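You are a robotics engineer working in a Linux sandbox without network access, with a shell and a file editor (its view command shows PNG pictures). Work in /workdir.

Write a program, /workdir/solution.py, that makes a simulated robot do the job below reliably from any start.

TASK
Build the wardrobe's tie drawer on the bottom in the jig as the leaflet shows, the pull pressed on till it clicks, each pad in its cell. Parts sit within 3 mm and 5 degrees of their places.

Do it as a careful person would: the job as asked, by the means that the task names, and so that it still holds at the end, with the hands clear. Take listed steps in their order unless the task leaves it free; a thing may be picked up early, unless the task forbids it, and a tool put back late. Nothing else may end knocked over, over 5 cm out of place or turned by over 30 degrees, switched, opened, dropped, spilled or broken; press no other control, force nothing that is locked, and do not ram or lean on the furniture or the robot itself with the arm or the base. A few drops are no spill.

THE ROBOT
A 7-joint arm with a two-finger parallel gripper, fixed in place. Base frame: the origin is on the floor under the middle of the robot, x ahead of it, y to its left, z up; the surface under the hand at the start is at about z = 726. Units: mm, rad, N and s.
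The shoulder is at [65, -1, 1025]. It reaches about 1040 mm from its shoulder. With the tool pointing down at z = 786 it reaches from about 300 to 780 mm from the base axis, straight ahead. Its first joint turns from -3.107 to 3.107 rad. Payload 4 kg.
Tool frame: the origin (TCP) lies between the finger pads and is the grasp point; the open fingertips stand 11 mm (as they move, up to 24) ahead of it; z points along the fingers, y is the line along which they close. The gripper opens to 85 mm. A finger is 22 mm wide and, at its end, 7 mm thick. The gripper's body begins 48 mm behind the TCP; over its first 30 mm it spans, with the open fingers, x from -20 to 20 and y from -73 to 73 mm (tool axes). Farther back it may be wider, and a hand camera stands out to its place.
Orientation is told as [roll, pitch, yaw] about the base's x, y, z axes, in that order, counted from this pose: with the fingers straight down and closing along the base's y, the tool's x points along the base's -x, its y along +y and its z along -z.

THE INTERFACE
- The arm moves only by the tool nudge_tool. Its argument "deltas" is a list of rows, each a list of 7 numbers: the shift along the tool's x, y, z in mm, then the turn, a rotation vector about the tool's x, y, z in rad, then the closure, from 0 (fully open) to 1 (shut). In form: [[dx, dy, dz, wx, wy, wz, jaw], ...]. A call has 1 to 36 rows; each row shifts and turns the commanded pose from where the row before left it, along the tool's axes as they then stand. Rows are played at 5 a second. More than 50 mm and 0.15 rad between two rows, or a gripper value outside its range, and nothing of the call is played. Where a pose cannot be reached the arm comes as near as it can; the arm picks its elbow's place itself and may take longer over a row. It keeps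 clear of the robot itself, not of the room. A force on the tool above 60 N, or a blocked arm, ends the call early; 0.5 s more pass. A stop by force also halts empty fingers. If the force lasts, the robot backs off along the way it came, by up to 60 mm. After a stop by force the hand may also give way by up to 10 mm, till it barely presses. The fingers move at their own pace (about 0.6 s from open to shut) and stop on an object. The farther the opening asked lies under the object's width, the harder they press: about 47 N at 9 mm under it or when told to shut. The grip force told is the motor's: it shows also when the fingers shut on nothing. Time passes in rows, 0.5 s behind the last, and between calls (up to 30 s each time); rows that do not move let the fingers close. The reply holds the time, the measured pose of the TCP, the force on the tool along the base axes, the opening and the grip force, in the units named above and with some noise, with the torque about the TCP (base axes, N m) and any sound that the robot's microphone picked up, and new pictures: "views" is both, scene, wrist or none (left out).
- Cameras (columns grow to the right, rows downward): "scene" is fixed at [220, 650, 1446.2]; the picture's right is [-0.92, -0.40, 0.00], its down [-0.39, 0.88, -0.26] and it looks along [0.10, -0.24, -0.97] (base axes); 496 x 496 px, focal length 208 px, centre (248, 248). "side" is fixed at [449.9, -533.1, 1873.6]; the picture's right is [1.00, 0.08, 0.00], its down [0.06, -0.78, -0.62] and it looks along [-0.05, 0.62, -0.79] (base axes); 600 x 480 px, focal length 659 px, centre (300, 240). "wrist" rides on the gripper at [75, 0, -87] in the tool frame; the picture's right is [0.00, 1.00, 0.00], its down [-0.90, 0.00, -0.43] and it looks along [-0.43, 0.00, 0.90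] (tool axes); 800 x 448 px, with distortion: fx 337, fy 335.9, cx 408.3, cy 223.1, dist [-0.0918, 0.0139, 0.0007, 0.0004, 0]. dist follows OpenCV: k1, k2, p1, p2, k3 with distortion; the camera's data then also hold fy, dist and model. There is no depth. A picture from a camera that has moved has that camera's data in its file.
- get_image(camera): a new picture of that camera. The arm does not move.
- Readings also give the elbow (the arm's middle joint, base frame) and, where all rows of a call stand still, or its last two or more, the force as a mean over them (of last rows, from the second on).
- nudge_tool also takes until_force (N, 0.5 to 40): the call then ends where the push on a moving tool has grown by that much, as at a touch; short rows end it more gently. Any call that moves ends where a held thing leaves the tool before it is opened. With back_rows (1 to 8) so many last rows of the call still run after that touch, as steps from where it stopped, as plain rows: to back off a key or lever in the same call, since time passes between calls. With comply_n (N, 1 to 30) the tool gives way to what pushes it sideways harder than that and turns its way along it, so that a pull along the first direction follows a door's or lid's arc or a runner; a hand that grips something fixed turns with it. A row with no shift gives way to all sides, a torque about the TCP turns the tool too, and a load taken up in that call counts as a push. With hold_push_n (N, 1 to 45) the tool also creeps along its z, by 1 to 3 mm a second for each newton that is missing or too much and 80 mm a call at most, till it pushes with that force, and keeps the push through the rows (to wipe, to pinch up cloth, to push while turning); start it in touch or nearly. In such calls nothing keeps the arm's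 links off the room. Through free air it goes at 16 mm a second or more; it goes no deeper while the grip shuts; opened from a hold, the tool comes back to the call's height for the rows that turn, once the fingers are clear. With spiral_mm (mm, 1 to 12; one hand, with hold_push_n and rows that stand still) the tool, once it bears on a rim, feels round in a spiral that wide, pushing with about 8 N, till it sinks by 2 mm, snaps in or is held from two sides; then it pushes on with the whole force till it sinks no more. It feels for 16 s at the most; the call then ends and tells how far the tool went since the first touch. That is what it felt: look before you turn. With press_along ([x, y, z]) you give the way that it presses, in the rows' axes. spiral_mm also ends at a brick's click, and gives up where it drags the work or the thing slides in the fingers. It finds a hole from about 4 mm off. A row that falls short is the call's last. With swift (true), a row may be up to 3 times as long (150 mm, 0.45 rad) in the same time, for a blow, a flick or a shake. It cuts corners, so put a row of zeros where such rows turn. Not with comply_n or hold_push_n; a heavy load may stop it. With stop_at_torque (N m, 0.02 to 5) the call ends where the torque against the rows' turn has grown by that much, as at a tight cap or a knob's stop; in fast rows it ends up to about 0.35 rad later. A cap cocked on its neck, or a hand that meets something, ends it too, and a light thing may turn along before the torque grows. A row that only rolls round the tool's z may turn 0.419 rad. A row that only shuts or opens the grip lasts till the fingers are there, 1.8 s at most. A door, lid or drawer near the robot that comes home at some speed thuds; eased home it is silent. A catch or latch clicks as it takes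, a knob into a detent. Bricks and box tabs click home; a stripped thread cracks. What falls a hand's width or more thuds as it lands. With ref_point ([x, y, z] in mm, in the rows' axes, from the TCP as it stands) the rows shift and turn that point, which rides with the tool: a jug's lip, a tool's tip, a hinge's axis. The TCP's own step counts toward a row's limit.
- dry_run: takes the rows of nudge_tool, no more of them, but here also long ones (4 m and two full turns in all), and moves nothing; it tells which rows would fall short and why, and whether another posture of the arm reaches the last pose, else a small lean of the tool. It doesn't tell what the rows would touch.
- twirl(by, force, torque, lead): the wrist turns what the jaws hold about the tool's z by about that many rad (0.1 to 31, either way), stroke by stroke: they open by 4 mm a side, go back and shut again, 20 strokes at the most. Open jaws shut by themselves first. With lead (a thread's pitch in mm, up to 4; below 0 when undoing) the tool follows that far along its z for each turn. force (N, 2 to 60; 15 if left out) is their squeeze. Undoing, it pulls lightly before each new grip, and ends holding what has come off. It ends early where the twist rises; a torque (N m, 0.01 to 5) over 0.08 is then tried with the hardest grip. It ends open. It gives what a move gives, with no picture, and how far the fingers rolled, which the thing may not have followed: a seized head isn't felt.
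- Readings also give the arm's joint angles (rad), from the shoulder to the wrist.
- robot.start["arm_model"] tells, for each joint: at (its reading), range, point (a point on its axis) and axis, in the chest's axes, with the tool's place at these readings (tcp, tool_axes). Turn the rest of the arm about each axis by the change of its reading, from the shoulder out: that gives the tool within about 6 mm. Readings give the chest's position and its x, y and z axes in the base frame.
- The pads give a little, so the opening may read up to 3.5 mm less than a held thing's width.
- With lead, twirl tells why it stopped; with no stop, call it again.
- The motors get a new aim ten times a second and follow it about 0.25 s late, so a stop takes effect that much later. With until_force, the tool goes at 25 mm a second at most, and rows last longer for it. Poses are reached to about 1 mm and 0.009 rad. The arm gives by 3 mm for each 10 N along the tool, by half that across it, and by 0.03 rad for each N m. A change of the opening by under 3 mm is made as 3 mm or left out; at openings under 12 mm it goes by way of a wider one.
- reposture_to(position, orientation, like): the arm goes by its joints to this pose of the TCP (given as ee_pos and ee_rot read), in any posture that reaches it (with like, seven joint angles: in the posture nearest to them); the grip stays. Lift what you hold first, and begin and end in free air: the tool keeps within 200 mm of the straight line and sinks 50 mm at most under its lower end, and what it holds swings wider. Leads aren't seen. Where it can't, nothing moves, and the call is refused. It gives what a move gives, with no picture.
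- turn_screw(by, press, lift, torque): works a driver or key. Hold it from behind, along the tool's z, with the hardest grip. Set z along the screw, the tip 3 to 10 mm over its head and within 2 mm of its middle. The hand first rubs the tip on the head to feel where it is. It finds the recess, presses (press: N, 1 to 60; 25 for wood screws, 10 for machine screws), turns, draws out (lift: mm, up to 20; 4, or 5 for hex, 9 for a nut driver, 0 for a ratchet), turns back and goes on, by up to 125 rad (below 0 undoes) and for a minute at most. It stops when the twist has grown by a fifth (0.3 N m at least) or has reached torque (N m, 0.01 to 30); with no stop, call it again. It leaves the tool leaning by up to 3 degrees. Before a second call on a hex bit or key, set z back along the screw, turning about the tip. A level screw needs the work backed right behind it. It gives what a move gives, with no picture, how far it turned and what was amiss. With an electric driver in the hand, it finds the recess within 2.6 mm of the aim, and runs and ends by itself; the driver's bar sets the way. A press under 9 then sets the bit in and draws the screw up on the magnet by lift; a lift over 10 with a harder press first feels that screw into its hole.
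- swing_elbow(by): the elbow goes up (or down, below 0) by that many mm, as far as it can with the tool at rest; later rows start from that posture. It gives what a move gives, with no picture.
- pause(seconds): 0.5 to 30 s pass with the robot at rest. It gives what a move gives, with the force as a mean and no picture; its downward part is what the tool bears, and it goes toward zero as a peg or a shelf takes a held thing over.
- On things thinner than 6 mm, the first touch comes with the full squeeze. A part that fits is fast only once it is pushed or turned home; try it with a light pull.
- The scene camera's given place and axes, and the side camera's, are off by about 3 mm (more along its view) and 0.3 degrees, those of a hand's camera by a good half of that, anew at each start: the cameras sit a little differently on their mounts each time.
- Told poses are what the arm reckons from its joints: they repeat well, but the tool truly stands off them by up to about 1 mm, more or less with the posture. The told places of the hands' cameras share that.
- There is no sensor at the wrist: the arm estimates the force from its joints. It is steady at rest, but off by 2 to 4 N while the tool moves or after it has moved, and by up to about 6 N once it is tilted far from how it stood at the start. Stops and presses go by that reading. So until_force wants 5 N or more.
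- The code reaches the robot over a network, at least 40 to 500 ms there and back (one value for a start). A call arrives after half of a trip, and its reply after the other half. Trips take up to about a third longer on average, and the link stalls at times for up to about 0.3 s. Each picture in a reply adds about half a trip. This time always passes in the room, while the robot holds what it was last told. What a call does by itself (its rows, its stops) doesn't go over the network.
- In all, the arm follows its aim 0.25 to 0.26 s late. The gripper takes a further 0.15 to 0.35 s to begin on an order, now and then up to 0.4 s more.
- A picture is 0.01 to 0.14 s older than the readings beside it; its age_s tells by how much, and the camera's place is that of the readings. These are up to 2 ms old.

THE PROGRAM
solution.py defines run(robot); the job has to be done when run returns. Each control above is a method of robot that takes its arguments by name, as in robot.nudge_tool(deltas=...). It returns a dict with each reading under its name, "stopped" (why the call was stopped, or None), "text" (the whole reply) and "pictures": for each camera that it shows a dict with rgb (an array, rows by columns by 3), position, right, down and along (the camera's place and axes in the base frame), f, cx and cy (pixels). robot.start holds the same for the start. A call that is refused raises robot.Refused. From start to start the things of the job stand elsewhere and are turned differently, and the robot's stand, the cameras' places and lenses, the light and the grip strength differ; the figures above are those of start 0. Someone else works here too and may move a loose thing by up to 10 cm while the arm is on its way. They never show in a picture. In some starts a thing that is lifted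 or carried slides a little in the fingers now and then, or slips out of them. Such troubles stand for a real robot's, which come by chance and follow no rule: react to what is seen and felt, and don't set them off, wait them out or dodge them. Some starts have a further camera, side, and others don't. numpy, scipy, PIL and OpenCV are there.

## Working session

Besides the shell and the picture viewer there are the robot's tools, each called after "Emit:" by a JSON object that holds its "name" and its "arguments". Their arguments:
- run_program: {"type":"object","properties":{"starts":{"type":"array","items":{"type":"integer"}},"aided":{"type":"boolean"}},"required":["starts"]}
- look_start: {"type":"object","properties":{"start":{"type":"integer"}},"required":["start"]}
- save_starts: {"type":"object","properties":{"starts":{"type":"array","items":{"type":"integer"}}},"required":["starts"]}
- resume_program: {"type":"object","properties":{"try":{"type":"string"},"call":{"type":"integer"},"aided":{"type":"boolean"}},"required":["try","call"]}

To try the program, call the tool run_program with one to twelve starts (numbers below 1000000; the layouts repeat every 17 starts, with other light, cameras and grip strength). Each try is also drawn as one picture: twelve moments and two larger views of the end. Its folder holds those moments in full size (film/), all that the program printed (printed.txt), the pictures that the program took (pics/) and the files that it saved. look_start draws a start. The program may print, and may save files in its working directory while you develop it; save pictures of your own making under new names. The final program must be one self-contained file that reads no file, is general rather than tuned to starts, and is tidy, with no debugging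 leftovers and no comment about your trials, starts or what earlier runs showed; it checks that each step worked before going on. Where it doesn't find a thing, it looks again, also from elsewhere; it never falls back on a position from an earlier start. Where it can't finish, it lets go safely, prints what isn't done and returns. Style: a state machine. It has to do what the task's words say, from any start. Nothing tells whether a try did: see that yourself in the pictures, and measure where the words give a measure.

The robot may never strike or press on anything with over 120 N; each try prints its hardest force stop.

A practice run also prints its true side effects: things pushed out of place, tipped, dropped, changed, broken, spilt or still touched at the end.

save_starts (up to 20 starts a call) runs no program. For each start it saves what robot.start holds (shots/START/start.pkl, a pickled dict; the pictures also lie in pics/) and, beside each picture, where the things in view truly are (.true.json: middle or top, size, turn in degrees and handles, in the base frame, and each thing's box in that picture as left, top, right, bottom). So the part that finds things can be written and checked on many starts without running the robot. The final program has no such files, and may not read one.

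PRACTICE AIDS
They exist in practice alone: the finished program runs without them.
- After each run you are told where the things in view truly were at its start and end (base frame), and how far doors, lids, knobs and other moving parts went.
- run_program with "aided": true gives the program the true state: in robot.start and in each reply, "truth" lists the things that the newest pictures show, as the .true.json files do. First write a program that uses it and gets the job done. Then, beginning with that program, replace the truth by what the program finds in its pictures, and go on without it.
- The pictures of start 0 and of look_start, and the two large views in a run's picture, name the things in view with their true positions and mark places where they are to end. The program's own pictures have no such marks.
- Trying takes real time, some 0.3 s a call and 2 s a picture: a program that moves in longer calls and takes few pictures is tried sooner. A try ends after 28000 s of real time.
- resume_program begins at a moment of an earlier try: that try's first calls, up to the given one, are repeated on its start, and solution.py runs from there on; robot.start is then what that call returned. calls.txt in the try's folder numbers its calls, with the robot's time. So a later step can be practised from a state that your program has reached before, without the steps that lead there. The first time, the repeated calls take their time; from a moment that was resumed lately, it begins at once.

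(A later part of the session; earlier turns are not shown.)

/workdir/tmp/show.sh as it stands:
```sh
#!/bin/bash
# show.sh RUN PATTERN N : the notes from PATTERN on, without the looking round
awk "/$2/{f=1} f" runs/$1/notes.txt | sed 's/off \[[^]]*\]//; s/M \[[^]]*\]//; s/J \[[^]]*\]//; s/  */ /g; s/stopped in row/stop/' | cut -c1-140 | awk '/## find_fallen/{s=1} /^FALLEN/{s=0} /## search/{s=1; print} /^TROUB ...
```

View /workdir/runs/029_start128/film.png

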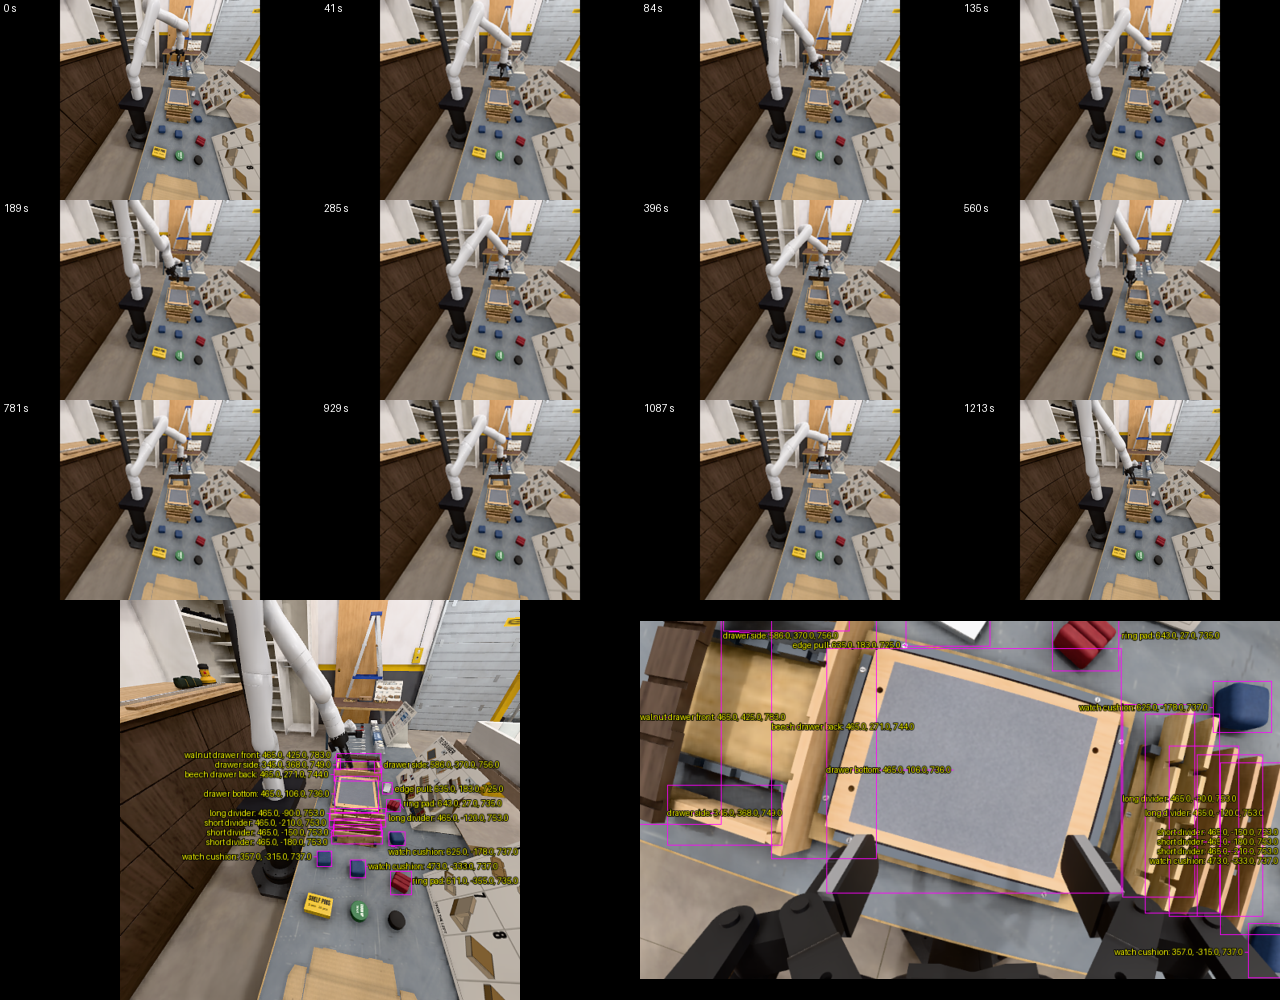

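```bash
cd /workdir; sed -n '466,620p' runs/029_start128/notes.txt | sed 's/J \[[^]]*\]//; s/  */ /g; s/stopped in row/stop/' | cut -c1-190
```

```text
## put_back front
 t=474.2 [-289.8 2.2 136.6] yaw -89.9 [-0.2 49.7] off [-0.5 1.1 -0.4] F [-0. -0. -0.] M [ 0.11 0.06 -0.2 ] op 12.0 40.8 
 t=477.1 [-355.9 2. 109.5] yaw -90.0 [ 0.2 -0.1] off [-0.9 1.2 0.6] F [ 0. 2. -1.] M [-0.45 -0.08 0.02] op 12.0 40.8 
 t=479.8 [-355.9 1.9 72.1] yaw -90.0 [ 0.2 -0.2] off [-0.9 1.1 15.2] F [-0. 1. 2.] M [-0.5 -0.11 0.23] op 12.0 40.9 {'until_force': 8} stop 10: the force on the tool changed by as much stopp
 t=482.8 [-355.3 2.1 69.8] yaw -90.0 [ 0.1 -0.2] off [-0.3 1.3 -0.3] F [-1. 1. -0.] M [-0.25 -0.11 0.09] op 12.0 40.4 
 t=484.3 [-355.6 2.3 64.1] yaw -90.0 [ 0.2 -0.2] off [-0.6 1.5 7.2] F [0. 0. 1.] M [-0.2 -0.09 0.12] op 12.0 41.3 {'until_force': 8} stop 3: the force on the tool changed by as much a stoppe
 t=485.7 [-355.7 2.4 64.1] yaw -90.0 [ 0.2 -0.2] off [-0.7 1.6 4.8] F [ 1. -1. 7.] M [-0.22 -0.2 0.12] op 12.0 41.1 
 t=486.5 [-355.5 1.7 64.1] yaw -89.9 [ 0.2 -0.2] off [-0.5 0.9 0. ] F [-0. 1. 0.] M [-0.4 -0.07 0.2 ] op 12.0 40.6 
PUT 3.2 -4.8
 t=487.8 [-355.6 2. 64.1] yaw -89.9 [ 0.2 -0.2] off [-0.6 1.2 0. ] F [-0. 1. 1.] M [-0.25 -0.07 0.16] op 24.4 0.0 
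 t=488.8 [-355.3 1.8 94.1] yaw -89.9 [ 0.2 -0.2] off [-0.3 1. -0. ] F [-0. 1. 1.] M [-0.31 -0.23 0. ] op 24.4 0.1 
## approach front
grips [2.3, 8.9, 9.2, 9.3, 15.8] (-355.00 0.00 54.00 | 0.00 0.00 -90.00)
 t=490.4 [-355.4 0.8 116.4] yaw -89.9 [ 0.2 -0.2] off [-0.4 0.8 -0.1] F [-0. 2. 1.] M [-0.45 -0.03 0.11] op 24.4 0.1 
 view 58
measure [('(-1.41 -0.59 -0.23 | -0.00 0.00 0.15)', array([0.92, 0.93])), ('(-1.40 -0.60 -0.24 | -0.00 0.00 -179.82)', array([0.5 , 0.88]))]
## grasp front
 t=491.6 [-355.6 2.3 85.8] yaw -89.9 [ 0.1 -0.3] off [ 0. 0.9 -0.5] F [-1. 2. 1.] M [-0.36 -0.28 0.07] op 24.4 0.1 
 t=493.4 [-356. 2.7 55.9] yaw -89.9 [ 0.1 -0.2] off [-0.4 1.3 -0.4] F [-0. 1. 1.] M [-0.28 -0.12 0.16] op 24.4 0.1 {'until_force': 10} 
 t=494.6 [-355.9 2.8 56.2] yaw -89.9 [ 0.2 -0.2] off [-0.3 1.4 -0.1] F [-1. 1. 1.] M [-0.33 -0.22 0.13] op 12.0 40.7 
 t=495.4 [-355.9 2.8 56.2] yaw -89.9 [ 0.2 -0.3] off [-0.3 1.4 -0.1] F [-1. 2. 1.] M [-0.35 -0.25 0.11] op 12.0 40.3 
 view 59
gripped (-0.29 -0.24 -0.13 | 0.00 0.00 0.07) [0.84 0.62]
follow (0.05 -0.00 -0.04 | 0.00 0.14 -0.01) 1.46
held (1.11 -0.24 -0.06 | 0.00 -0.17 0.07)
 t=496.9 [-355.6 2.3 80.5] yaw -89.9 [ 0.2 -0.2] off [0. 0.9 0.2] F [ 0. 2. -2.] M [-0.43 -0.01 -0.11] op 12.0 41.1 
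## check_grip front
mates [[0.0, 0.0, 0.0], [0.0, 0.0, 0.0]]
 t=501.0 [ 24.7 -70.4 147.9] yaw -0.2 [-0.2 -0.4] off [-0.3 1.6 0.9] F [-0. 2. -1.] M [-0.64 -0.15 0.1 ] op 12.0 40.8 
 view 60
follow (0.29 0.08 -0.28 | 0.00 -0.09 0.02) 1.48
checked (0.03 0.08 -0.00 | -0.00 0.00 0.02) [0.75 0.67] (1.11 -0.24 -0.06 | 0.00 -0.17 0.07)
 t=502.1 [ -1.6 -94.5 148. ] yaw -0.2 [0.3 0.1] off [-0.5 1.9 1.4] F [ 1. 1. -0.] M [-0.25 0.01 -0.01] op 12.0 40.9 
## enter front
PECK 0 [0. 0. 0.]
 t=502.9 [ -1.7 -95.2 135.4] yaw -0.2 [0.2 0.1] off [-0.6 1.2 0.8] F [-0. 2. 1.] M [-0.35 -0.11 -0.02] op 12.0 40.5 
 t=504.3 [ -1.4 -95.1 117.4] yaw -0.2 [0.1 0.1] off [-0.3 1.3 0.8] F [-2. 1. -1.] M [-0.31 -0.28 0.09] op 12.0 40.4 {'until_force': 9} 
 t=505.7 [ -1.2 -95.2 117. ] yaw 0.2 [0.1 0.1] off [-0.2 1.8 0.4] F [-1. 1. -1.] M [-0.08 -0.22 -0.12] op 12.0 40.4 
 t=507.1 [ -1.5 -95.9 117.7] yaw 0.1 [0.2 0.1] off [-0.5 1.6 1.1] F [-1. 1. -0.] M [-0.17 -0.11 -0.1 ] op 12.0 40.9 
 t=508.6 [ -1.4 -95.9 117.6] yaw 0.0 [0.2 0.1] off [-0.5 1.7 1. ] F [ 0. 1. -0.] M [-0.06 -0.05 -0.08] op 12.0 40.6 
 t=510.0 [ -1.4 -95.6 117.3] yaw 0.0 [0.1 0.1] off [-0.5 2.2 0.7] F [-1. 1. -0.] M [-0.16 -0.1 0.01] op 12.0 41.0 
 t=511.4 [ -1.6 -95.7 117.6] yaw 0.0 [0.1 0.1] off [-0.7 2.2 1. ] F [-1. 2. -0.] M [-0.23 -0.14 0. ] op 12.0 41.0 
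 t=512.8 [ -1.5 -95.5 117.2] yaw -0.1 [0.1 0.1] off [-0.7 2.5 0.6] F [-1. 1. -1.] M [-0.18 -0.22 0.08] op 12.0 41.0 
 t=514.3 [ -1.5 -96.2 117.8] yaw -0.1 [0.1 0.1] off [-0.7 1.9 1.2] F [-1. 2. -1.] M [-0.28 -0.19 -0.03] op 12.0 40.3 
lined (-0.31 0.29 -4.76 | 0.11 -0.06 -0.04)
 t=515.1 [ -1.6 -95.5 115.1] yaw -0.1 [0.1 0.1] off [-0.8 2.6 0.5] F [-1. 1. -1.] M [-0.27 -0.22 0.04] op 12.0 40.8 
GIVE [-0.7 0. ]
 t=515.9 [ -1.6 -95.8 113.8] yaw -0.1 [0.1 0.1] off [-0.8 2.3 1.2] F [-1. 1. -1.] M [-0.25 -0.26 0.06] op 12.0 40.5 
GIVE [-0. 0.]
 t=516.8 [ -1.4 -96.8 111.7] yaw -0.1 [0.2 0.1] off [-0.6 1.3 1.1] F [-1. 1. -1.] M [-0.22 -0.17 0.06] op 12.0 40.8 
GIVE [-0.1 -0. ]
 t=517.6 [ -1.4 -95.8 110. ] yaw -0.1 [0.1 0.3] off [-0.6 2.3 1.4] F [-1. 1. 1.] M [-0.22 -0.2 0.03] op 12.0 41.3 
GIVE [ 0.2 -0.17]
 t=518.4 [ -1.8 -95.8 108.1] yaw -0.1 [0.2 0.2] off [-1. 2.3 1.5] F [-1. 1. 3.] M [-0.26 -0.13 0.01] op 12.0 40.9 
GIVE [ 0.3 -0.11]
 t=519.2 [ -1.3 -95.9 106.7] yaw -0.1 [0.3 0.2] off [-0.5 2.2 2.1] F [0. 1. 4.] M [-0.23 -0.16 0.01] op 12.0 40.4 
GIVE [ 0.9 -0.11]
 t=520.0 [ -1. -95.6 105.5] yaw -0.2 [ 0.3 -0. ] off [-0.2 2.5 2.9] F [2. 2. 6.] M [-0.32 -0.21 0.01] op 12.0 40.8 
GIVE [1.7 0.11]
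CAUGHT 40.0 [1.7 0.11]
 t=523.1 [ -1.3 -95.7 102.3] yaw -0.3 [ 0.1 -0.3] off [-0.5 2.4 0.9] F [ 0. 2. -0.] M [-0.3 -0.39 -0.03] op 12.0 40.7 
GIVE [-0.3 0.4]
CAUGHT 38.8 [-0.3 0.4]
 t=526.1 [ -1.2 -95.9 101.4] yaw -0.4 [-0. -0.2] off [-0.4 2.2 1.2] F [ 1. 3. -1.] M [-0.57 -0.39 -0.22] op 12.0 40.6 
GIVE [-0. 0.29]
CAUGHT 37.6 [-0. 0.29]
 t=529.1 [ -0.9 -95.7 100.1] yaw -0.4 [-0. -0.2] off [-0.1 2.4 1.1] F [ 2. 2. -2.] M [-0.46 -0.31 -0.34] op 12.0 40.5 
GIVE [-0.1 0.29]
CAUGHT 36.4 [-0.1 0.29]
 t=531.4 [ -1.6 -96.4 147.1] yaw -0.3 [-0.5 0. ] off [-0.8 1.7 0.5] F [-0. 1. -4.] M [-0.5 -0.13 -0.28] op 12.0 40.8 
## check_grip front
mates [[0.0, 0.0, 0.0], [0.0, 0.0, 0.0]]
 t=532.5 [ 24.3 -70. 147.7] yaw 0.3 [ 0. -0.3] off [-0.7 2. 0.7] F [-1. 0. -4.] M [-0.53 -0.35 -0.1 ] op 12.0 40.4 
 view 61
follow (1.03 0.29 -0.24 | -0.00 2.94 -0.10) 1.44
SLID (1.03 0.29 -0.24 | -0.00 2.94 -0.10)
checked (-0.02 -0.08 -0.00 | -0.00 0.00 -0.03) [0.64 0.75] (2.17 0.13 -0.30 | -0.00 2.77 -0.01)
 t=533.6 [ -2.6 -94.9 147.8] yaw 0.3 [ 0.3 -2.7] off [-0.3 1.7 1.1] F [-1. 1. -3.] M [-0.57 -0.22 -0.11] op 12.0 41.6 
## enter front
PECK 1 [ 0. 0.8 -0.8]
 t=534.4 [ -3.7 -95. 135.8] yaw -0.4 [ 0.1 -2.8] off [-1.4 1.6 1.1] F [-0. 1. -2.] M [-0.4 -0.19 0.02] op 12.0 41.4 
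 t=535.7 [ -3.6 -94.8 117.4] yaw -0.2 [ 0.3 -3. ] off [-1.3 1.8 0.7] F [-0. 1. -1.] M [-0.26 -0.19 0.14] op 12.0 40.6 {'until_force': 9} 
 t=537.2 [ -2.6 -95.1 117.6] yaw -0.3 [-0.2 -3. ] off [-0.9 2.5 0.9] F [-0. 1. -2.] M [-0.24 -0.07 -0.03] op 12.0 41.0 
 t=538.6 [ -2.7 -96.5 117.4] yaw -0.5 [-0.1 -2.9] off [-1. 1.5 0.7] F [-0. 1. -2.] M [-0.28 -0.22 0.07] op 12.0 40.7 
 t=540.0 [ -2.5 -96.4 117.3] yaw -0.4 [-0.2 -2.9] off [-0.8 1.6 0.6] F [-1. 2. -1.] M [-0.35 -0.25 0.1 ] op 12.0 41.0 
lined (-0.05 -0.03 -5.38 | -0.17 -0.15 -0.41)
 t=540.9 [ -2.9 -96. 116.3] yaw -0.4 [-0.2 -2.6] off [-1.2 2. 1.6] F [-1. 1. 1.] M [-0.31 -0.13 0.12] op 12.0 41.3 
GIVE [ 1. -0.34]
CAUGHT 52.0 [ 1. -0.34]
 t=543.9 [ -2.6 -96.2 114.6] yaw -0.4 [-0. -2.8] off [-0.9 1.8 1.1] F [-0. 2. 0.] M [-0.35 -0.17 0.04] op 12.0 41.1 
GIVE [ 0.5 -0.11]
 t=544.7 [ -2.8 -96.4 113.1] yaw -0.1 [-0.1 -2.6] off [-1.1 1.6 1.6] F [1. 0. 2.] M [-0.28 -0.02 0.18] op 12.0 40.5 
GIVE [ 1. -0.34]
CAUGHT 48.8 [ 1. -0.34]
 t=547.8 [ -2.9 -95.5 111.6] yaw -0.3 [-0.1 -3. ] off [-1.2 2.5 1.3] F [2. 2. 2.] M [-0.28 -0.12 -0.02] op 12.0 40.7 
GIVE [0.7 0.06]
 t=548.6 [ -2.6 -95.3 110.5] yaw -0.3 [-0. -2.7] off [-0.9 2.7 2.2] F [2. 1. 5.] M [-0.34 0.01 0.04] op 12.0 40.8 
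GIVE [ 1.6 -0.23]
CAUGHT 45.6 [ 1.6 -0.23]
 t=551.6 [ -1.8 -95.5 108.4] yaw -0.4 [-0. -3.] off [-0.1 2.5 1.3] F [3. 1. 2.] M [-0.19 -0.21 0.05] op 12.0 40.6 
GIVE [0.7 0.06]
 t=552.4 [ -1.6 -95.5 108.1] yaw -0.4 [-0. -2.9] off [0.1 2.5 3. ] F [ 3. -0. 6.] M [-0.24 -0.14 0.05] op 12.0 40.0 
GIVE [2.4 0. ]
CAUGHT 42.4 [2.4 0. ]
 t=554.5 [ -2.5 -95.4 147.6] yaw -0.3 [-0. -3.] off [-0.8 2.6 0.9] F [-1. 1. -1.] M [-0.29 -0.44 -0.17] op 12.0 40.2 
## check_grip front
mates [[0.0, 0.0, 0.0], [0.0, 0.0, 0.0]]
 t=555.5 [ 24.1 -69.7 153.7] yaw 0.0 [ 0. -0.4] off [-0.9 2.3 0.3] F [-0. 3. -1.] M [-0.57 -0.23 -0.04] op 12.0 41.1 
 view 62
follow (1.59 -0.09 0.09 | -0.00 4.09 0.22) 1.53
SLID (1.59 -0.09 0.09 | -0.00 4.09 0.22)
checked (0.05 -0.00 -0.00 | -0.00 0.00 -0.00) [0.8 0.68] (3.74 -0.05 -0.29 | 0.00 6.86 0.19)
 t=556.7 [ -4.7 -94.5 147. ] yaw 0.1 [ 0.2 -7.2] off [-0.6 2. 0.7] F [-1. 2. -0.] M [-0.31 -0.22 -0.04] op 12.0 40.7 
## enter front
PECK 2 [ 0. -0.8 0.8]
 t=557.5 [ -5. -95. 134.3] yaw 0.5 [ 0.3 -7.1] off [-0.9 1.5 -0. ] F [-1. 2. -1.] M [-0.4 -0.47 0.11] op 12.0 40.5 
 t=558.9 [ -5.2 -94.5 116. ] yaw 0.4 [ 0.2 -7. ] off [-1.1 2. -0.3] F [-1. 2. -0.] M [-0.42 -0.56 0.08] op 12.0 41.3 {'until_force': 9} 
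 t=560.3 [ -4.7 -95.3 116.4] yaw 0.3 [ 0.3 -7. ] off [-1.1 2.3 0.1] F [-0. 2. -1.] M [-0.43 -0.35 -0.01] op 12.0 40.8 
 t=561.8 [ -4.2 -96.1 116.3] yaw 0.3 [ 0.3 -7. ] off [-0.8 1.9 -0. ] F [-1. 2. -1.] M [-0.42 -0.3 -0.04] op 12.0 41.0 
 t=563.2 [ -4. -96.4 116.5] yaw 0.3 [ 0.3 -7. ] off [-0.5 1.8 0.2] F [-0. 3. -1.] M [-0.54 -0.23 -0.05] op 12.0 40.9 
 t=564.6 [ -3.7 -96.2 116.8] yaw 0.3 [ 0.3 -7. ] off [-0.2 2.1 0.5] F [-1. 3. -1.] M [-0.54 -0.31 -0.13] op 12.0 40.7 
 t=566.2 [ -4.7 -96.7 116.5] yaw 0.3 [ 0.3 -7. ] off [-1.1 1.7 0.2] F [-0. 2. -0.] M [-0.41 -0.17 -0.14] op 12.0 40.8 
 t=567.6 [ -3.9 -96.6 116.7] yaw 0.3 [ 0.3 -7. ] off [-0.4 1.8 0.4] F [-0. 2. -0.] M [-0.39 -0.21 -0.18] op 12.0 40.7 
lined (0.33 0.20 -5.61 | 0.28 -0.13 0.48)
 t=568.4 [ -4.2 -96.1 114.9] yaw 0.3 [ 0.3 -6.7] off [-0.7 2.3 0.6] F [-0. 2. 1.] M [-0.38 -0.14 -0.07] op 12.0 40.8 
GIVE [ 0.2 -0.29]
CAUGHT 52.0 [ 0.2 -0.29]
 t=571.5 [ -4.6 -96.8 113.6] yaw 0.2 [ 0. -6.9] off [-1.1 1.6 0.5] F [0. 2. 1.] M [-0.42 0.02 -0.13] op 12.0 40.9 
GIVE [ 0.1 -0.06]
 t=572.3 [ -4.9 -96.4 112.7] yaw 0.2 [ 0. -6.7] off [-1.4 2. 1.6] F [0. 2. 4.] M [-0.4 0.07 -0.09] op 12.0 40.4 
GIVE [ 1.2 -0.29]
CAUGHT 48.8 [ 1.2 -0.29]
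 t=575.3 [ -4.2 -96.4 110.3] yaw 0.2 [ 0. -7.1] off [-0.7 2. 0.4] F [1. 3. 2.] M [-0.39 -0.11 -0.07] op 12.0 41.1 
GIVE [0. 0.11]
 t=576.1 [ -3.6 -96.5 109.3] yaw 0.2 [ 0. -6.8] off [-0.1 1.9 1.4] F [2. 3. 5.] M [-0.45 0.07 -0.03] op 12.0 40.8 
GIVE [ 1. -0.23]
 t=577.0 [ -2.9 -96.5 107.8] yaw 0.0 [ 0. -6.8] off [0.6 1.9 1.9] F [2. 2. 5.] M [-0.41 0.07 0. ] op 12.0 40.3 
GIVE [ 1.5 -0.17]
 t=577.8 [ -2.7 -96.5 107.3] yaw 0.0 [ 0.1 -6.9] off [0.8 1.9 3.4] F [3. 2. 7.] M [-0.47 0.05 0.02] op 12.0 41.1 
GIVE [ 3. -0.06]
CAUGHT 41.6 [ 3. -0.06]
 t=580.8 [ -2.2 -96.4 106.7] yaw 0.0 [-0.1 -7.3] off [1.3 2. 2.8] F [5. 1. 7.] M [-0.41 -0.08 0.01] op 12.0 40.6 
GIVE [2.4 0.34]
CAUGHT 41.6 [2.4 0.34]
 t=583.1 [ -4.1 -96.7 146.6] yaw 0.2 [-0.1 -7. ] off [-0.6 1.7 0.3] F [-0. 1. -3.] M [-0.58 -0.17 -0.19] op 12.0 40.8 
## check_grip front
mates [[0.0, 0.0, 0.0], [0.0, 0.0, 0.0]]
 t=584.2 [ 23.9 -69.4 162.7] yaw -0.1 [-0. -0.3] off [-1.1 2.6 -0.1] F [-0. 1. -5.] M [-0.51 -0.34 -0.08] op 12.0 40.5 
 view 63
follow None 0.0
TROUBLE it has slid too far in the fingers
## recover front
 t=585.3 [ 23.9 -69.7 163.6] yaw -0.1 [-0. -0.3] off [-1.1 2.3 0.8] F [-0. 2. -5.] M [-0.52 -0.26 -0.08] op 12.0 40.6 
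## put_back front
 t=586.1 [ 23.9 -69.7 163.6] yaw -0.1 [-0. -0.3] off [-1.1 2.3 0.8] F [-0. 2. -5.] M [-0.51 -0.25 -0.09] op 12.0 41.2 
```

```bash
cd /workdir; python dv.py 029_start128 2 0.8 60 61 62 63
```

```text
(no output)
```

View /workdir/tmp/m.png

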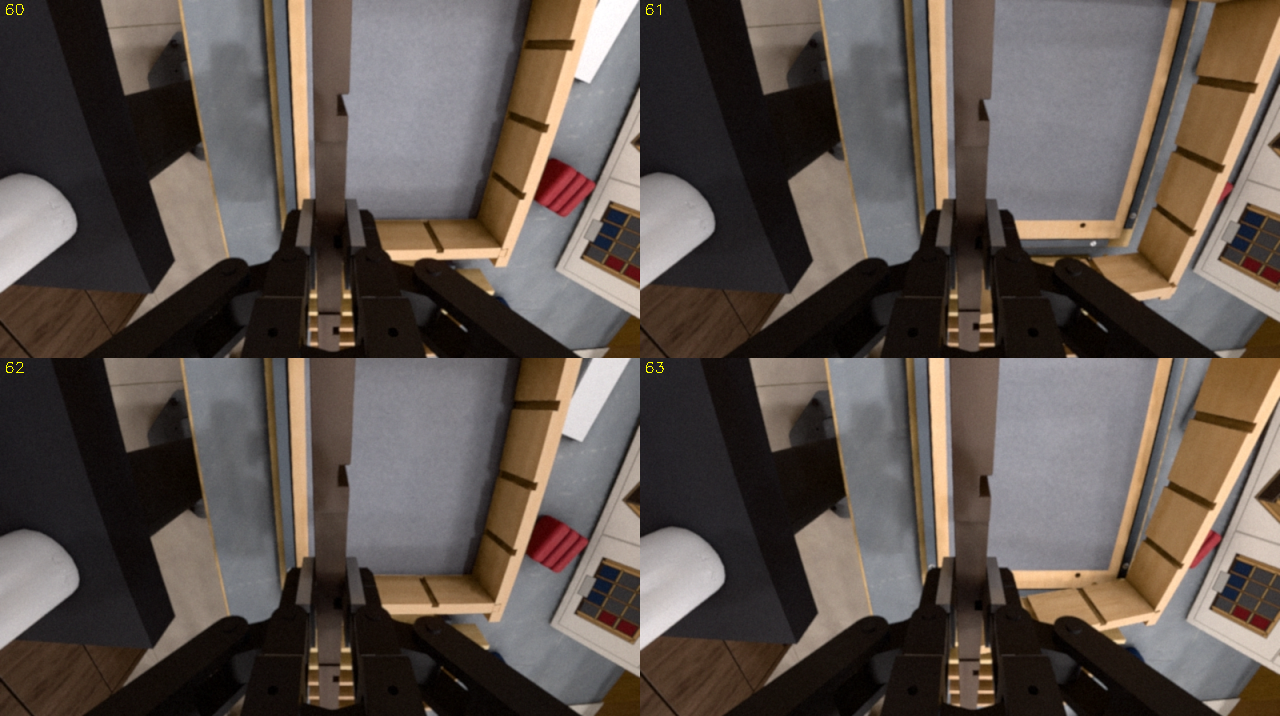

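```bash
cd /workdir; cat > tmp/i1.py <<'EOF'
import glob,re,collections
tot=collections.Counter(); 
for f in sorted(glob.glob('runs/0[12]*_start*/notes.txt')):
    run=f.split('/')[1]
    if int(run[:3])<14: continue
    L=open(f).read().split('\n')
    if L[0].strip()=='ROUGH True': rough='R'
    else: rough=' '
    i=0
    while i<len(L):
        if L[i].startswith('## enter'):
            name=L[i][9:]; j=i+1
            while not L[j].startswith('##') and j<len(L)-1: j+=1
            seg=L[i:j]; c=[l[7:] for l in seg if l.startswith('CAUGHT')]; peck=[l for l in seg if l.startswith('PECK')]
            k=name.split()[-1] if 'divider' not in name else name.split()[-2]
            nxt=L[j].split()[1] if L[j].startswith('##') else '?'
            tot[k,rough,'n']+=1; tot[k,rough,'caught']+=bool(c); tot[k,rough,'again']+=nxt=='check_grip'
            if nxt=='check_grip' or (len(c)>1 and k in('front','back')): print(run,rough,name,peck[0][4:] if peck else '',' | '.join(re.sub(r'\s+',' ',x) for x in c),'->',nxt)
            i=j
        else: i+=1
for k in sorted(tot): print(k,tot[k],end='; ')
EOF
python tmp/i1.py | cut -c1-220
```

```text
017_start51   left side  0 [0. 0. 0.] 11.0 [1.6 0.17] | 3.8 [1.4 0.34] | 2.6 [ 1.6 -0.17] | 1.4 [ 2.7 -0.34] -> check_grip
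017_start53   back  0 [0. 0. 0.] 44.0 [1.3 0.52] | 42.8 [0.7 0.29] -> seat
020_start58   front  0 [0. 0. 0.] 44.0 [3.1 0.11] | 44.0 [3. 0.11] | 44.0 [2.9 0.11] | 44.0 [2.9 0.11] -> check_grip
020_start58   front  1 [ 0.   0.8 -0.8] 46.0 [ 0.9 -0.29] | 42.8 [ 0.9 -0.29] -> seat
020_start62   front  0 [0. 0. 0.] 46.0 [ 0.6 -0.34] | 44.8 [-0.1 0.29] | 43.6 [-0.3 0.29] | 42.4 [-0.1 0.29] -> check_grip
020_start62   back  0 [0. 0. 0.] 44.0 [1.6 0.34] | 40.8 [2. 0.4] -> seat
020_start66   right side  0 [0. 0. 0.] 5.0 [1.9 0. ] | 3.8 [ 3. -0.4] | 3.8 [ 3.2 -0.23] | 3.8 [ 3.1 -0.23] -> check_grip
022_start84   front  0 [0. 0. 0.] 44.0 [ 3.1 -0.11] | 44.0 [ 3.1 -0.11] | 44.0 [ 2.9 -0.11] | 44.0 [ 3.2 -0.11] -> check_grip
022_start87   right side  0 [0. 0. 0.] 7.0 [1.1 0.29] | 3.8 [ 3.4 -0. ] | 3.8 [ 3.3 -0.46] | 3.8 [ 3.3 -0.52] -> check_grip
022_start89   front  0 [0. 0. 0.] 46.0 [ 1. -0.4] | 40.8 [ 1.2 -0.4] -> seat
023_start101   front  0 [0. 0. 0.] 44.0 [ 3.3 -0.06] | 44.0 [ 3.3 -0.06] | 44.0 [ 3.3 -0.06] | 44.0 [ 3.3 -0.06] -> check_grip
023_start95   front  0 [0. 0. 0.] 44.0 [ 3.3 -0.11] | 44.0 [ 3.3 -0.11] | 44.0 [3.3 0.06] | 44.0 [ 3.2 -0.06] -> check_grip
023_start99   back  0 [0. 0. 0.] 42.0 [ 1.8 -0.4] | 40.8 [-0.4 0.29] -> seat
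024_start109   left short divider  0 [0. 0. 0.] 64.0 [ 1.5 -0.34] | 62.8 [ 1.8 -0.34] | 57.6 [ 2.3 -0.06] | 54.4 [ 2.9 -0.11] -> check_grip
024_start109   right short divider  0 [0. 0. 0.] 46.0 [ 1. -0.34] | 44.8 [ 1.5 -0.63] | 43.6 [ 1.7 -0.74] | 42.4 [ 2.5 -0.63] -> check_grip
029_start128   front  0 [0. 0. 0.] 40.0 [1.7 0.11] | 38.8 [-0.3 0.4] | 37.6 [-0. 0.29] | 36.4 [-0.1 0.29] -> check_grip
029_start128   front  1 [ 0.   0.8 -0.8] 52.0 [ 1. -0.34] | 48.8 [ 1. -0.34] | 45.6 [ 1.6 -0.23] | 42.4 [2.4 0. ] -> check_grip
029_start128   front  2 [ 0.  -0.8  0.8] 52.0 [ 0.2 -0.29] | 48.8 [ 1.2 -0.29] | 41.6 [ 3. -0.06] | 41.6 [2.4 0.34] -> check_grip
('back', ' ', 'again') 0; ('back', ' ', 'caught') 23; ('back', ' ', 'n') 70; ('front', ' ', 'again') 8; ('front', ' ', 'caught') 28; ('front', ' ', 'n') 79; ('long', ' ', 'again') 0; ('long', ' ', 'caught') 7; ('long', '
```

```bash
cd /workdir; grep -c CAUGHT runs/029_start*/notes.txt; tmp/show.sh 029_start131 "## next_part back" 75
```

```text
runs/029_start126/notes.txt:0
runs/029_start127/notes.txt:0
runs/029_start128/notes.txt:12
runs/029_start129/notes.txt:1
runs/029_start130/notes.txt:0
runs/029_start131/notes.txt:0
runs/029_start135/notes.txt:1
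runs/029_start136/notes.txt:0
## next_part back
## approach back
grips [3.5, 7.6, 10.5, 10.5, 14.6] (-305.00 0.00 42.00 | 0.00 0.00 -90.00)
 t=392.6 [-304. -0.9 103.8] yaw -89.8 [ 0.2 -0.2] F [-1. -1. 1.] op 24.8 0.1 
 view 37
measure [('(-0.70 -0.57 -0.28 | 0.00 0.00 0.40)', array([0.19, 0.18])), ('(0.75 -1.23 0.20 | -0.00 0.00 179.97)', array([0.24, 0.15]))]
## search back
## approach back
grips [30.0, 36.3, 37.0, 37.0, 42.0] (-392.24 95.11 26.15 | -0.00 0.00 95.41)
 t=416.1 [-391.4 94.4 87.9] yaw -84.5 [-0.1 -0.2] F [-0. 1. -0.] op 25.3 0.1 
 view 42
measure [('(0.24 -0.30 -0.06 | 0.00 0.00 -0.12)', array([1., 1.])), ('(0.25 -0.29 -0.07 | 0.00 -0.00 179.88)', array([0.33, 0.96]))]
## grasp back
 t=417.5 [-391. 95.3 57.6] yaw -84.5 [-0.1 -0.2] F [1. 2. 1.] op 25.3 0.1 
 t=419.8 [-391.7 95.8 37.5] yaw -84.5 [ 0.2 -0.3] F [-0. 0. 0.] op 25.3 0.1 {'until_force': 10} stop 4: the force on the tool changed by as 
TROUBLE the fingers met something
## recover back
 t=420.7 [-390.6 95.6 37.9] yaw -84.5 [ 0.2 -0.2] F [-1. 2. -0.] op 25.3 0.0 
 t=422.1 [-390.3 95.3 38.1] yaw -84.5 [ 0.2 -0.3] F [-1. 2. 2.] op 31.2 0.0 
 t=423.3 [-390.6 94.8 67.6] yaw -84.5 [ 0.3 -0.1] F [-1. -0. 0.] op 31.2 0.1 
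## approach back
grips [30.2, 36.5, 37.2, 37.2, 42.2] (-391.96 95.38 26.09 | -0.00 0.00 95.29)
 t=425.1 [-390.5 94.5 87.9] yaw -84.5 [ 0.2 -0.2] F [-1. -1. -0.] op 25.3 0.1 
 view 43
measure [('(-0.14 -0.44 -0.08 | 0.00 -0.00 0.01)', array([0.98, 1. ])), ('(-1.44 -0.44 -1.00 | 0.00 -0.00 -179.99)', array([0.36, 0.96]))]
## grasp back
 t=426.4 [-390.7 94.3 58.2] yaw -84.5 [ 0.2 -0.3] F [0. 0. 0.] op 25.3 0.0 
 t=428.7 [-391.4 95.6 37.6] yaw -84.5 [ 0.7 -0.2] F [-0. 1. -1.] op 25.3 0.0 {'until_force': 10} stop 4: the force on the tool changed by as
TROUBLE the fingers met something
## recover back
 t=429.6 [-390.6 95.3 38. ] yaw -84.5 [-0. -0.4] F [-1. 0. 0.] op 25.3 0.0 
 t=430.8 [-390.7 95.2 38.3] yaw -84.5 [-0. -0.4] F [-1. -0. 0.] op 31.2 0.0 
 t=432.0 [-390.3 94.5 67.5] yaw -84.5 [-0. -0.4] F [ 0. -1. -0.] op 31.2 0.1 
## approach back
grips [30.4, 36.7, 37.4, 37.5, 43.3] (-391.51 95.28 26.01 | -0.00 0.00 95.29)
 t=434.0 [-390.1 94.9 88.7] yaw -84.5 [-0. -0.4] F [ 0. -0. -1.] op 25.3 0.1 
 view 44
measure [('(0.20 0.17 -0.15 | 0.00 -0.00 0.02)', array([0.98, 1. ])), ('(0.55 0.17 -0.02 | -0.00 0.00 -179.98)', array([0.38, 0.96]))]
## grasp back
 t=435.4 [-390.6 95.4 58.4] yaw -84.5 [-0.1 -0.4] F [ 1. 1. -0.] op 25.3 0.1 
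 t=437.7 [-391. 95.6 37.3] yaw -84.5 [ 0.2 -0.5] F [-1. -1. 1.] op 25.3 0.1 {'until_force': 10} stop 4: the force on the tool changed by as 
TROUBLE the fingers met something
## recover back
 t=438.7 [-390.2 95.7 37.7] yaw -84.5 [ 0.3 -0.4] F [-1. 0. 2.] op 25.3 0.0 
 t=439.8 [-390.9 94.9 37.7] yaw -84.5 [ 0.2 -0.6] F [-1. -0. 3.] op 31.2 0.1 
 t=441.0 [-390.6 94.7 66.4] yaw -84.5 [ 0.2 -0.5] F [-1. -0. -1.] op 31.2 0.1 
## approach back
grips [30.9, 37.2, 37.9, 37.9, 42.9] (-391.69 95.46 25.86 | -0.00 0.00 95.32)
 t=443.1 [-390.7 94.6 88.5] yaw -84.5 [ 0.3 -0.5] F [-0. 0. -1.] op 25.3 0.0 
 view 45
measure [('(0.06 0.01 -0.02 | 0.00 -0.00 -0.01)', array([0.98, 1. ])), ('(-0.97 0.01 -0.87 | -0.00 -0.00 179.99)', array([0.33, 0.96]))]
## grasp back
 t=444.4 [-390.5 95.3 57.5] yaw -84.5 [ 0.2 -0.5] F [ 0. -1. 0.] op 25.3 0.1 
 t=446.9 [-392.1 97.2 36.8] yaw -84.5 [ 0.6 -0.6] F [-0. -0. -0.] op 25.3 0.0 {'until_force': 10} stop 4: the force on the tool changed by a
TROUBLE the fingers met something
## recover back
 t=447.8 [-391.9 97.5 37. ] yaw -84.5 [ 0.6 -0.5] F [-0. -0. -1.] op 25.3 0.1 
 t=449.4 [-392.4 97.4 37.5] yaw -84.5 [ 0.6 -0.5] F [-0. -0. 0.] op 31.2 0.1 
 t=450.5 [-392.3 98. 67.4] yaw -84.5 [ 0.6 -0.5] F [-0. -0. -0.] op 31.2 0.1 
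## approach back
grips [30.9, 37.2, 37.9, 38.0, 43.0] (-391.71 95.51 25.83 | 0.00 -0.00 95.31)
 t=452.5 [-392.6 97. 88.3] yaw -84.5 [ 0.6 -0.5] F [-1. 1. -0.] op 25.3 0.0 
 view 46
measure [('(0.02 -0.01 0.20 | 0.00 0.00 0.04)', array([1., 1.])), ('(-0.54 -0.02 -0.17 | 0.00 -0.00 -179.96)', array([0.29, 0.95]))]
## grasp back
 t=453.9 [-392. 97. 57.8] yaw -84.5 [ 0.6 -0.5] F [-0. 1. -0.] op 25.3 0.0 
 t=455.9 [-393.1 99.4 36.3] yaw -84.6 [ 0.9 -0.6] F [-0. 2. 9.] op 25.3 0.2 {'until_force': 10} 
 t=457.2 [-393.3 100.2 36.1] yaw -84.5 [ 0.8 -0.6] F [ 0. 1. 10.] op 12.0 41.5 
 t=458.2 [-393.3 100.2 36.1] yaw -84.5 [ 0.8 -0.6] F [ 0. 1. 10.] op 12.0 41.5 
 view 47
gripped (-0.13 0.07 -0.02 | -0.00 0.00 -0.25) [1. 0.88]
follow (-0.13 -0.00 -0.28 | 0.00 0.25 -0.01) 1.88
held (-5.04 0.16 -7.58 | 0.00 0.69 -0.24)
 t=459.9 [-392.1 97.2 52.2] yaw -84.5 [ 0.4 -0.5] F [ 1. -0. -2.] op 12.0 42.5 
## check_grip back
```

```bash
cd /workdir; sed -n '40,94p;197,252p' runs/029_start128/notes.txt | grep -v "^  t=.*op 8[45]" | sed 's/J \[[^]]*\]//; s/M \[[^]]*\]//; s/  */ /g; s/stopped in row/stop/' | cut -c1-170; python dv.py 029_start128 2 0.8 10 14 23 31
```

```text
FORCED left side 2 8
 t=42.1 [-166.9 10.6 142.8] yaw -90.1 [0.1 0.3] off [-76.9 17.6 0.5] F [-1. 2. -0.] op 0.0 31.7 forced: the held thing left the tool
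TROUBLE the hand was stopped on its way (forced: the held thing left the tool)
## recover left side
 t=42.9 [-166.9 10.6 142.8] yaw -90.1 [0.1 0.3] off [0. 0. 0.] F [-1. 2. -0.] op 0.0 31.7 
DROP (-166.94 -7.85 139.56 | -0.09 0.36 -90.31)
 t=44.6 [-166.9 10.6 142.8] yaw -90.1 [0.1 0.3] off [0. 0. 0.] F [-1. 2. -0.] op 6.0 0.0 
 t=45.7 [-166.5 10. 173.1] yaw -90.1 [0.1 0.3] off [ 0.2 -0.5 0.3] F [0. 1. 0.] op 6.0 0.1 
## approach left side
grips [0.6, 7.6, 7.6, 12.9, 14.6] (-204.97 0.38 41.53 | 0.00 0.00 -90.00)
 t=48.0 [-204.7 17.7 103.9] yaw -90.0 [-0.1 -0.4] off [ 0.3 -0.7 -0.1] F [1. 0. 1.] op 24.8 0.0 
 view 10
measure [('(1.74 0.85 0.05 | 0.00 -0.00 -0.24)', array([0.06, 0.17])), ('(2.13 1.26 -0.95 | 0.00 0.00 179.96)', array([0.25, 0.13]))]
## find_fallen left side
 view 11
 view 12
 view 13
 view 14
FALLEN [-167. -8. 0.]
candidate 3.18 (-171.81 11.91 27.85 | 4.71 -5.15 -92.19)
## salvage left side
SALVAGE -27.9 12 29 (-171.81 11.91 27.85 | 4.71 -5.15 -92.19) (-172.52 11.96 34.31 | 126.38 121.44 6.46) [0. 0. 6.]
 t=72.3 [-178.5 12. 93.6] yaw -92.1 [-0.6 -6.8] off [ 0.6 -0.4 -0.4] F [-1. 0. 0.] op 28.9 0.0 
 t=74.3 [-175.9 11.4 72.7] yaw -92.1 [-0.6 -6.7] off [-3.4 -0.6 38.4] F [ 1. -1. 3.] op 28.9 0.0 {'until_force': 7} stop 6: the force on the tool changed by as much a sto
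 t=75.7 [-176.1 11.4 73.5] yaw -92.1 [-0.6 -6.8] off [-0.1 -0. -0.4] F [0. 0. 1.] op 28.9 0.0 
 t=77.0 [-176.1 11.4 73.4] yaw -92.1 [-0.6 -6.8] off [-0.1 -0. -0.5] F [0. 0. 1.] op 0.0 33.3 
 t=78.2 [-176.1 11.4 73.4] yaw -92.1 [-0.6 -6.8] off [-0.1 -0. -0.5] F [0. 1. 0.] op 28.9 0.0 
TROUBLE the fingers did not get it
## recover left side
 t=79.0 [-176.1 11.4 73.4] yaw -92.1 [-0.6 -6.8] off [-0.1 -0. -0.5] F [0. 1. 1.] op 28.9 0.0 
 t=80.0 [-176.1 11.4 73.4] yaw -92.1 [-0.6 -6.8] off [-0.1 -0. -0.5] F [0. 1. 1.] op 34.8 0.0 
 t=81.1 [-179.5 11.5 103.3] yaw -92.2 [-0.5 -6.7] off [ 0. -0.2 -0.4] F [-0. 1. -0.] op 34.8 0.0 
## find_fallen left side
 view 15
 view 16
 view 17
 view 18
FALLEN [-172. 12. 0.]
candidate 3.12 (-199.26 -7.67 45.78 | 1.84 2.59 -94.55)
## salvage left side
SALVAGE -28.8 12 29 (-199.26 -7.67 45.78 | 1.84 2.59 -94.55) (-199.22 -7.99 52.28 | -130.54 -120.53 -2.53) [0. 0. 6.]
 t=106.1 [-198.8 -11.3 110.9] yaw -94.7 [2.7 0.5] off [ 0. -0.4 -1.3] F [-1. 0. 0.] op 28.3 0.1 
 t=109.1 [-199.7 -8. 51.5] yaw -94.6 [2.7 0.5] off [-0.5 0. -0.8] F [0. 1. 1.] op 28.3 0.1 {'until_force': 7} 
 t=110.5 [-199.6 -8. 51.5] yaw -94.6 [2.7 0.5] off [-0.4 0. -0.8] F [0. 1. 1.] op 12.0 40.7 
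 t=113.0 [-199.2 -7.3 88. ] yaw -94.6 [2.7 0.6] off [ 0. 0.7 -0.3] F [ 0. 1. -2.] op 12.0 40.6 
 t=115.0 [-198.4 -7.9 148.7] yaw -94.6 [2.7 0.5] off [ 0.8 0.1 -0.3] F [ 0. 1. -1.] op 12.0 41.0 
## put_back left side
candidate 3.11 (-171.04 11.65 26.67 | -2.45 -2.69 87.27)
## salvage right side
SALVAGE -28.4 12 29 (-171.04 11.65 26.67 | -2.45 -2.69 87.27) (-171.41 11.64 33.16 | 128.61 122.68 3.79) [0. 0. 6.]
 t=206.3 [-175. 12.3 93.3] yaw -92.5 [ 0.3 -3.4] off [-0.1 0.7 0.2] F [0. 1. 1.] op 28.9 0.1 
 t=208.6 [-173.5 12.3 64.5] yaw -92.5 [ 0.3 -3.3] off [-2.1 0.6 31.3] F [-0. 2. 2.] op 28.9 0.0 {'until_force': 7} stop 7: the force on the tool changed by as much a stop
 t=210.0 [-173.5 12.1 65.3] yaw -92.5 [ 0.3 -3.4] off [ 0.1 -0.2 -0.4] F [-0. 2. 0.] op 28.9 0.1 
 t=211.5 [-173.5 12.1 65.4] yaw -92.5 [ 0.3 -3.4] off [ 0.1 -0.2 -0.3] F [-0. 2. 0.] op 0.0 32.5 
 t=212.7 [-173.5 12.1 65.4] yaw -92.5 [ 0.3 -3.4] off [ 0.1 -0.2 -0.3] F [-0. 2. 0.] op 28.9 0.1 
TROUBLE the fingers did not get it
## recover right side
 t=213.5 [-173.5 12.2 65.4] yaw -92.5 [ 0.3 -3.4] off [ 0.1 -0.1 -0.3] F [-0. 2. 0.] op 28.9 0.1 
 t=214.5 [-173.5 12.2 65.4] yaw -92.5 [ 0.3 -3.4] off [ 0.1 -0.1 -0.3] F [-0. 2. 0.] op 34.8 0.2 
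 t=215.6 [-175.7 11.9 95.8] yaw -92.4 [ 0.3 -3.3] off [-0.4 -0.3 0.1] F [ 0. 1. -1.] op 34.8 0.1 
## find_fallen right side
 view 29
 view 30
 view 31
 view 32
FALLEN [-171. 12. 0.]
candidate 3.21 (-170.75 11.87 28.18 | -5.95 -5.51 87.29)
## salvage right side
SALVAGE -26.7 12 29 (-170.75 11.87 28.18 | -5.95 -5.51 87.29) (-170.90 26.90 34.60 | 126.10 120.54 7.61) [-15. 0. 6.]
 t=234.4 [-178.3 27.1 93.5] yaw -92.8 [-0.5 -7.2] off [ 0.3 -0.3 -0.6] F [-1. 2. 0.] op 28.3 0.1 
 t=236.8 [-174.9 27.4 63.3] yaw -92.7 [-0.5 -7.1] off [-4. 0.5 28.7] F [-1. 2. 1.] op 28.3 0.2 {'until_force': 7} stop 7: the force on the tool changed by as much a stopp
 t=238.2 [-174.3 26.8 64.2] yaw -92.7 [-0.5 -7.2] off [ 0.8 -0.6 -0.3] F [-1. 2. 0.] op 28.3 0.0 
 t=239.5 [-174.3 26.7 64.3] yaw -92.7 [-0.5 -7.2] off [ 0.8 -0.7 -0.2] F [-1. 2. -0.] op 0.0 33.2 
 t=240.7 [-174.3 26.7 64.3] yaw -92.7 [-0.5 -7.2] off [ 0.8 -0.7 -0.2] F [-1. 2. 0.] op 28.9 0.1 
TROUBLE the fingers did not get it
## recover right side
 t=241.5 [-174.3 26.7 64.3] yaw -92.7 [-0.5 -7.2] off [ 0.8 -0.7 -0.2] F [-1. 2. 0.] op 28.9 0.1 
 t=242.6 [-174.3 26.7 64.3] yaw -92.7 [-0.5 -7.2] off [ 0.8 -0.7 -0.2] F [-1. 2. -0.] op 34.8 0.0 
 t=243.6 [-178.4 26.8 94.2] yaw -92.7 [-0.5 -7.2] off [ 0.4 -0.8 -0.1] F [ 0. 0. -0.] op 34.8 0.0 
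## find_fallen right side
 view 33
 view 34
 view 35
 view 36
FALLEN [-171. 12. 0.]
candidate 3.01 (-189.58 -4.13 41.23 | -6.54 5.76 83.40)
## salvage right side
SALVAGE -28.6 12 29 (-189.58 -4.13 41.23 | -6.54 5.76 83.40) (-189.59 -3.23 47.66 | 129.65 115.81 -8.00) [0. 0. 6.]
 t=268.6 [-189.5 4.3 106.9] yaw -96.5 [-8.2 -0.3] off [ 0.2 -0.8 -0.2] F [0. 2. 0.] op 29.2 0.1 
 t=272.0 [-189. -3.4 50.8] yaw -96.6 [-8.1 -0.3] off [ 0.6 -0.2 3.1] F [1. 2. 2.] op 29.2 0.2 {'until_force': 7} stop 10: the force on the tool changed by as much stopped
 t=273.4 [-189.1 -3.3 51.8] yaw -96.6 [-8.1 -0.3] off [-0.1 -0.1 -0.2] F [1. 1. 1.] op 29.2 0.1 
 t=274.9 [-189.2 -3.2 51.9] yaw -96.6 [-8.1 -0.3] off [-0.2 0. -0.1] F [1. 1. 1.] op 12.0 40.7 
 t=277.3 [-188.9 -3.6 88. ] yaw -96.6 [-8. -0.2] off [ 0.1 -0.4 -0. ] F [-0. 1. -2.] op 12.0 40.2 
 t=279.5 [-188.9 -3.9 162.1] yaw -96.6 [-8.1 -0.3] off [ 0.1 -0.7 0.4] F [ 1. 1. -1.] op 12.0 41.2 
## put_back right side
```

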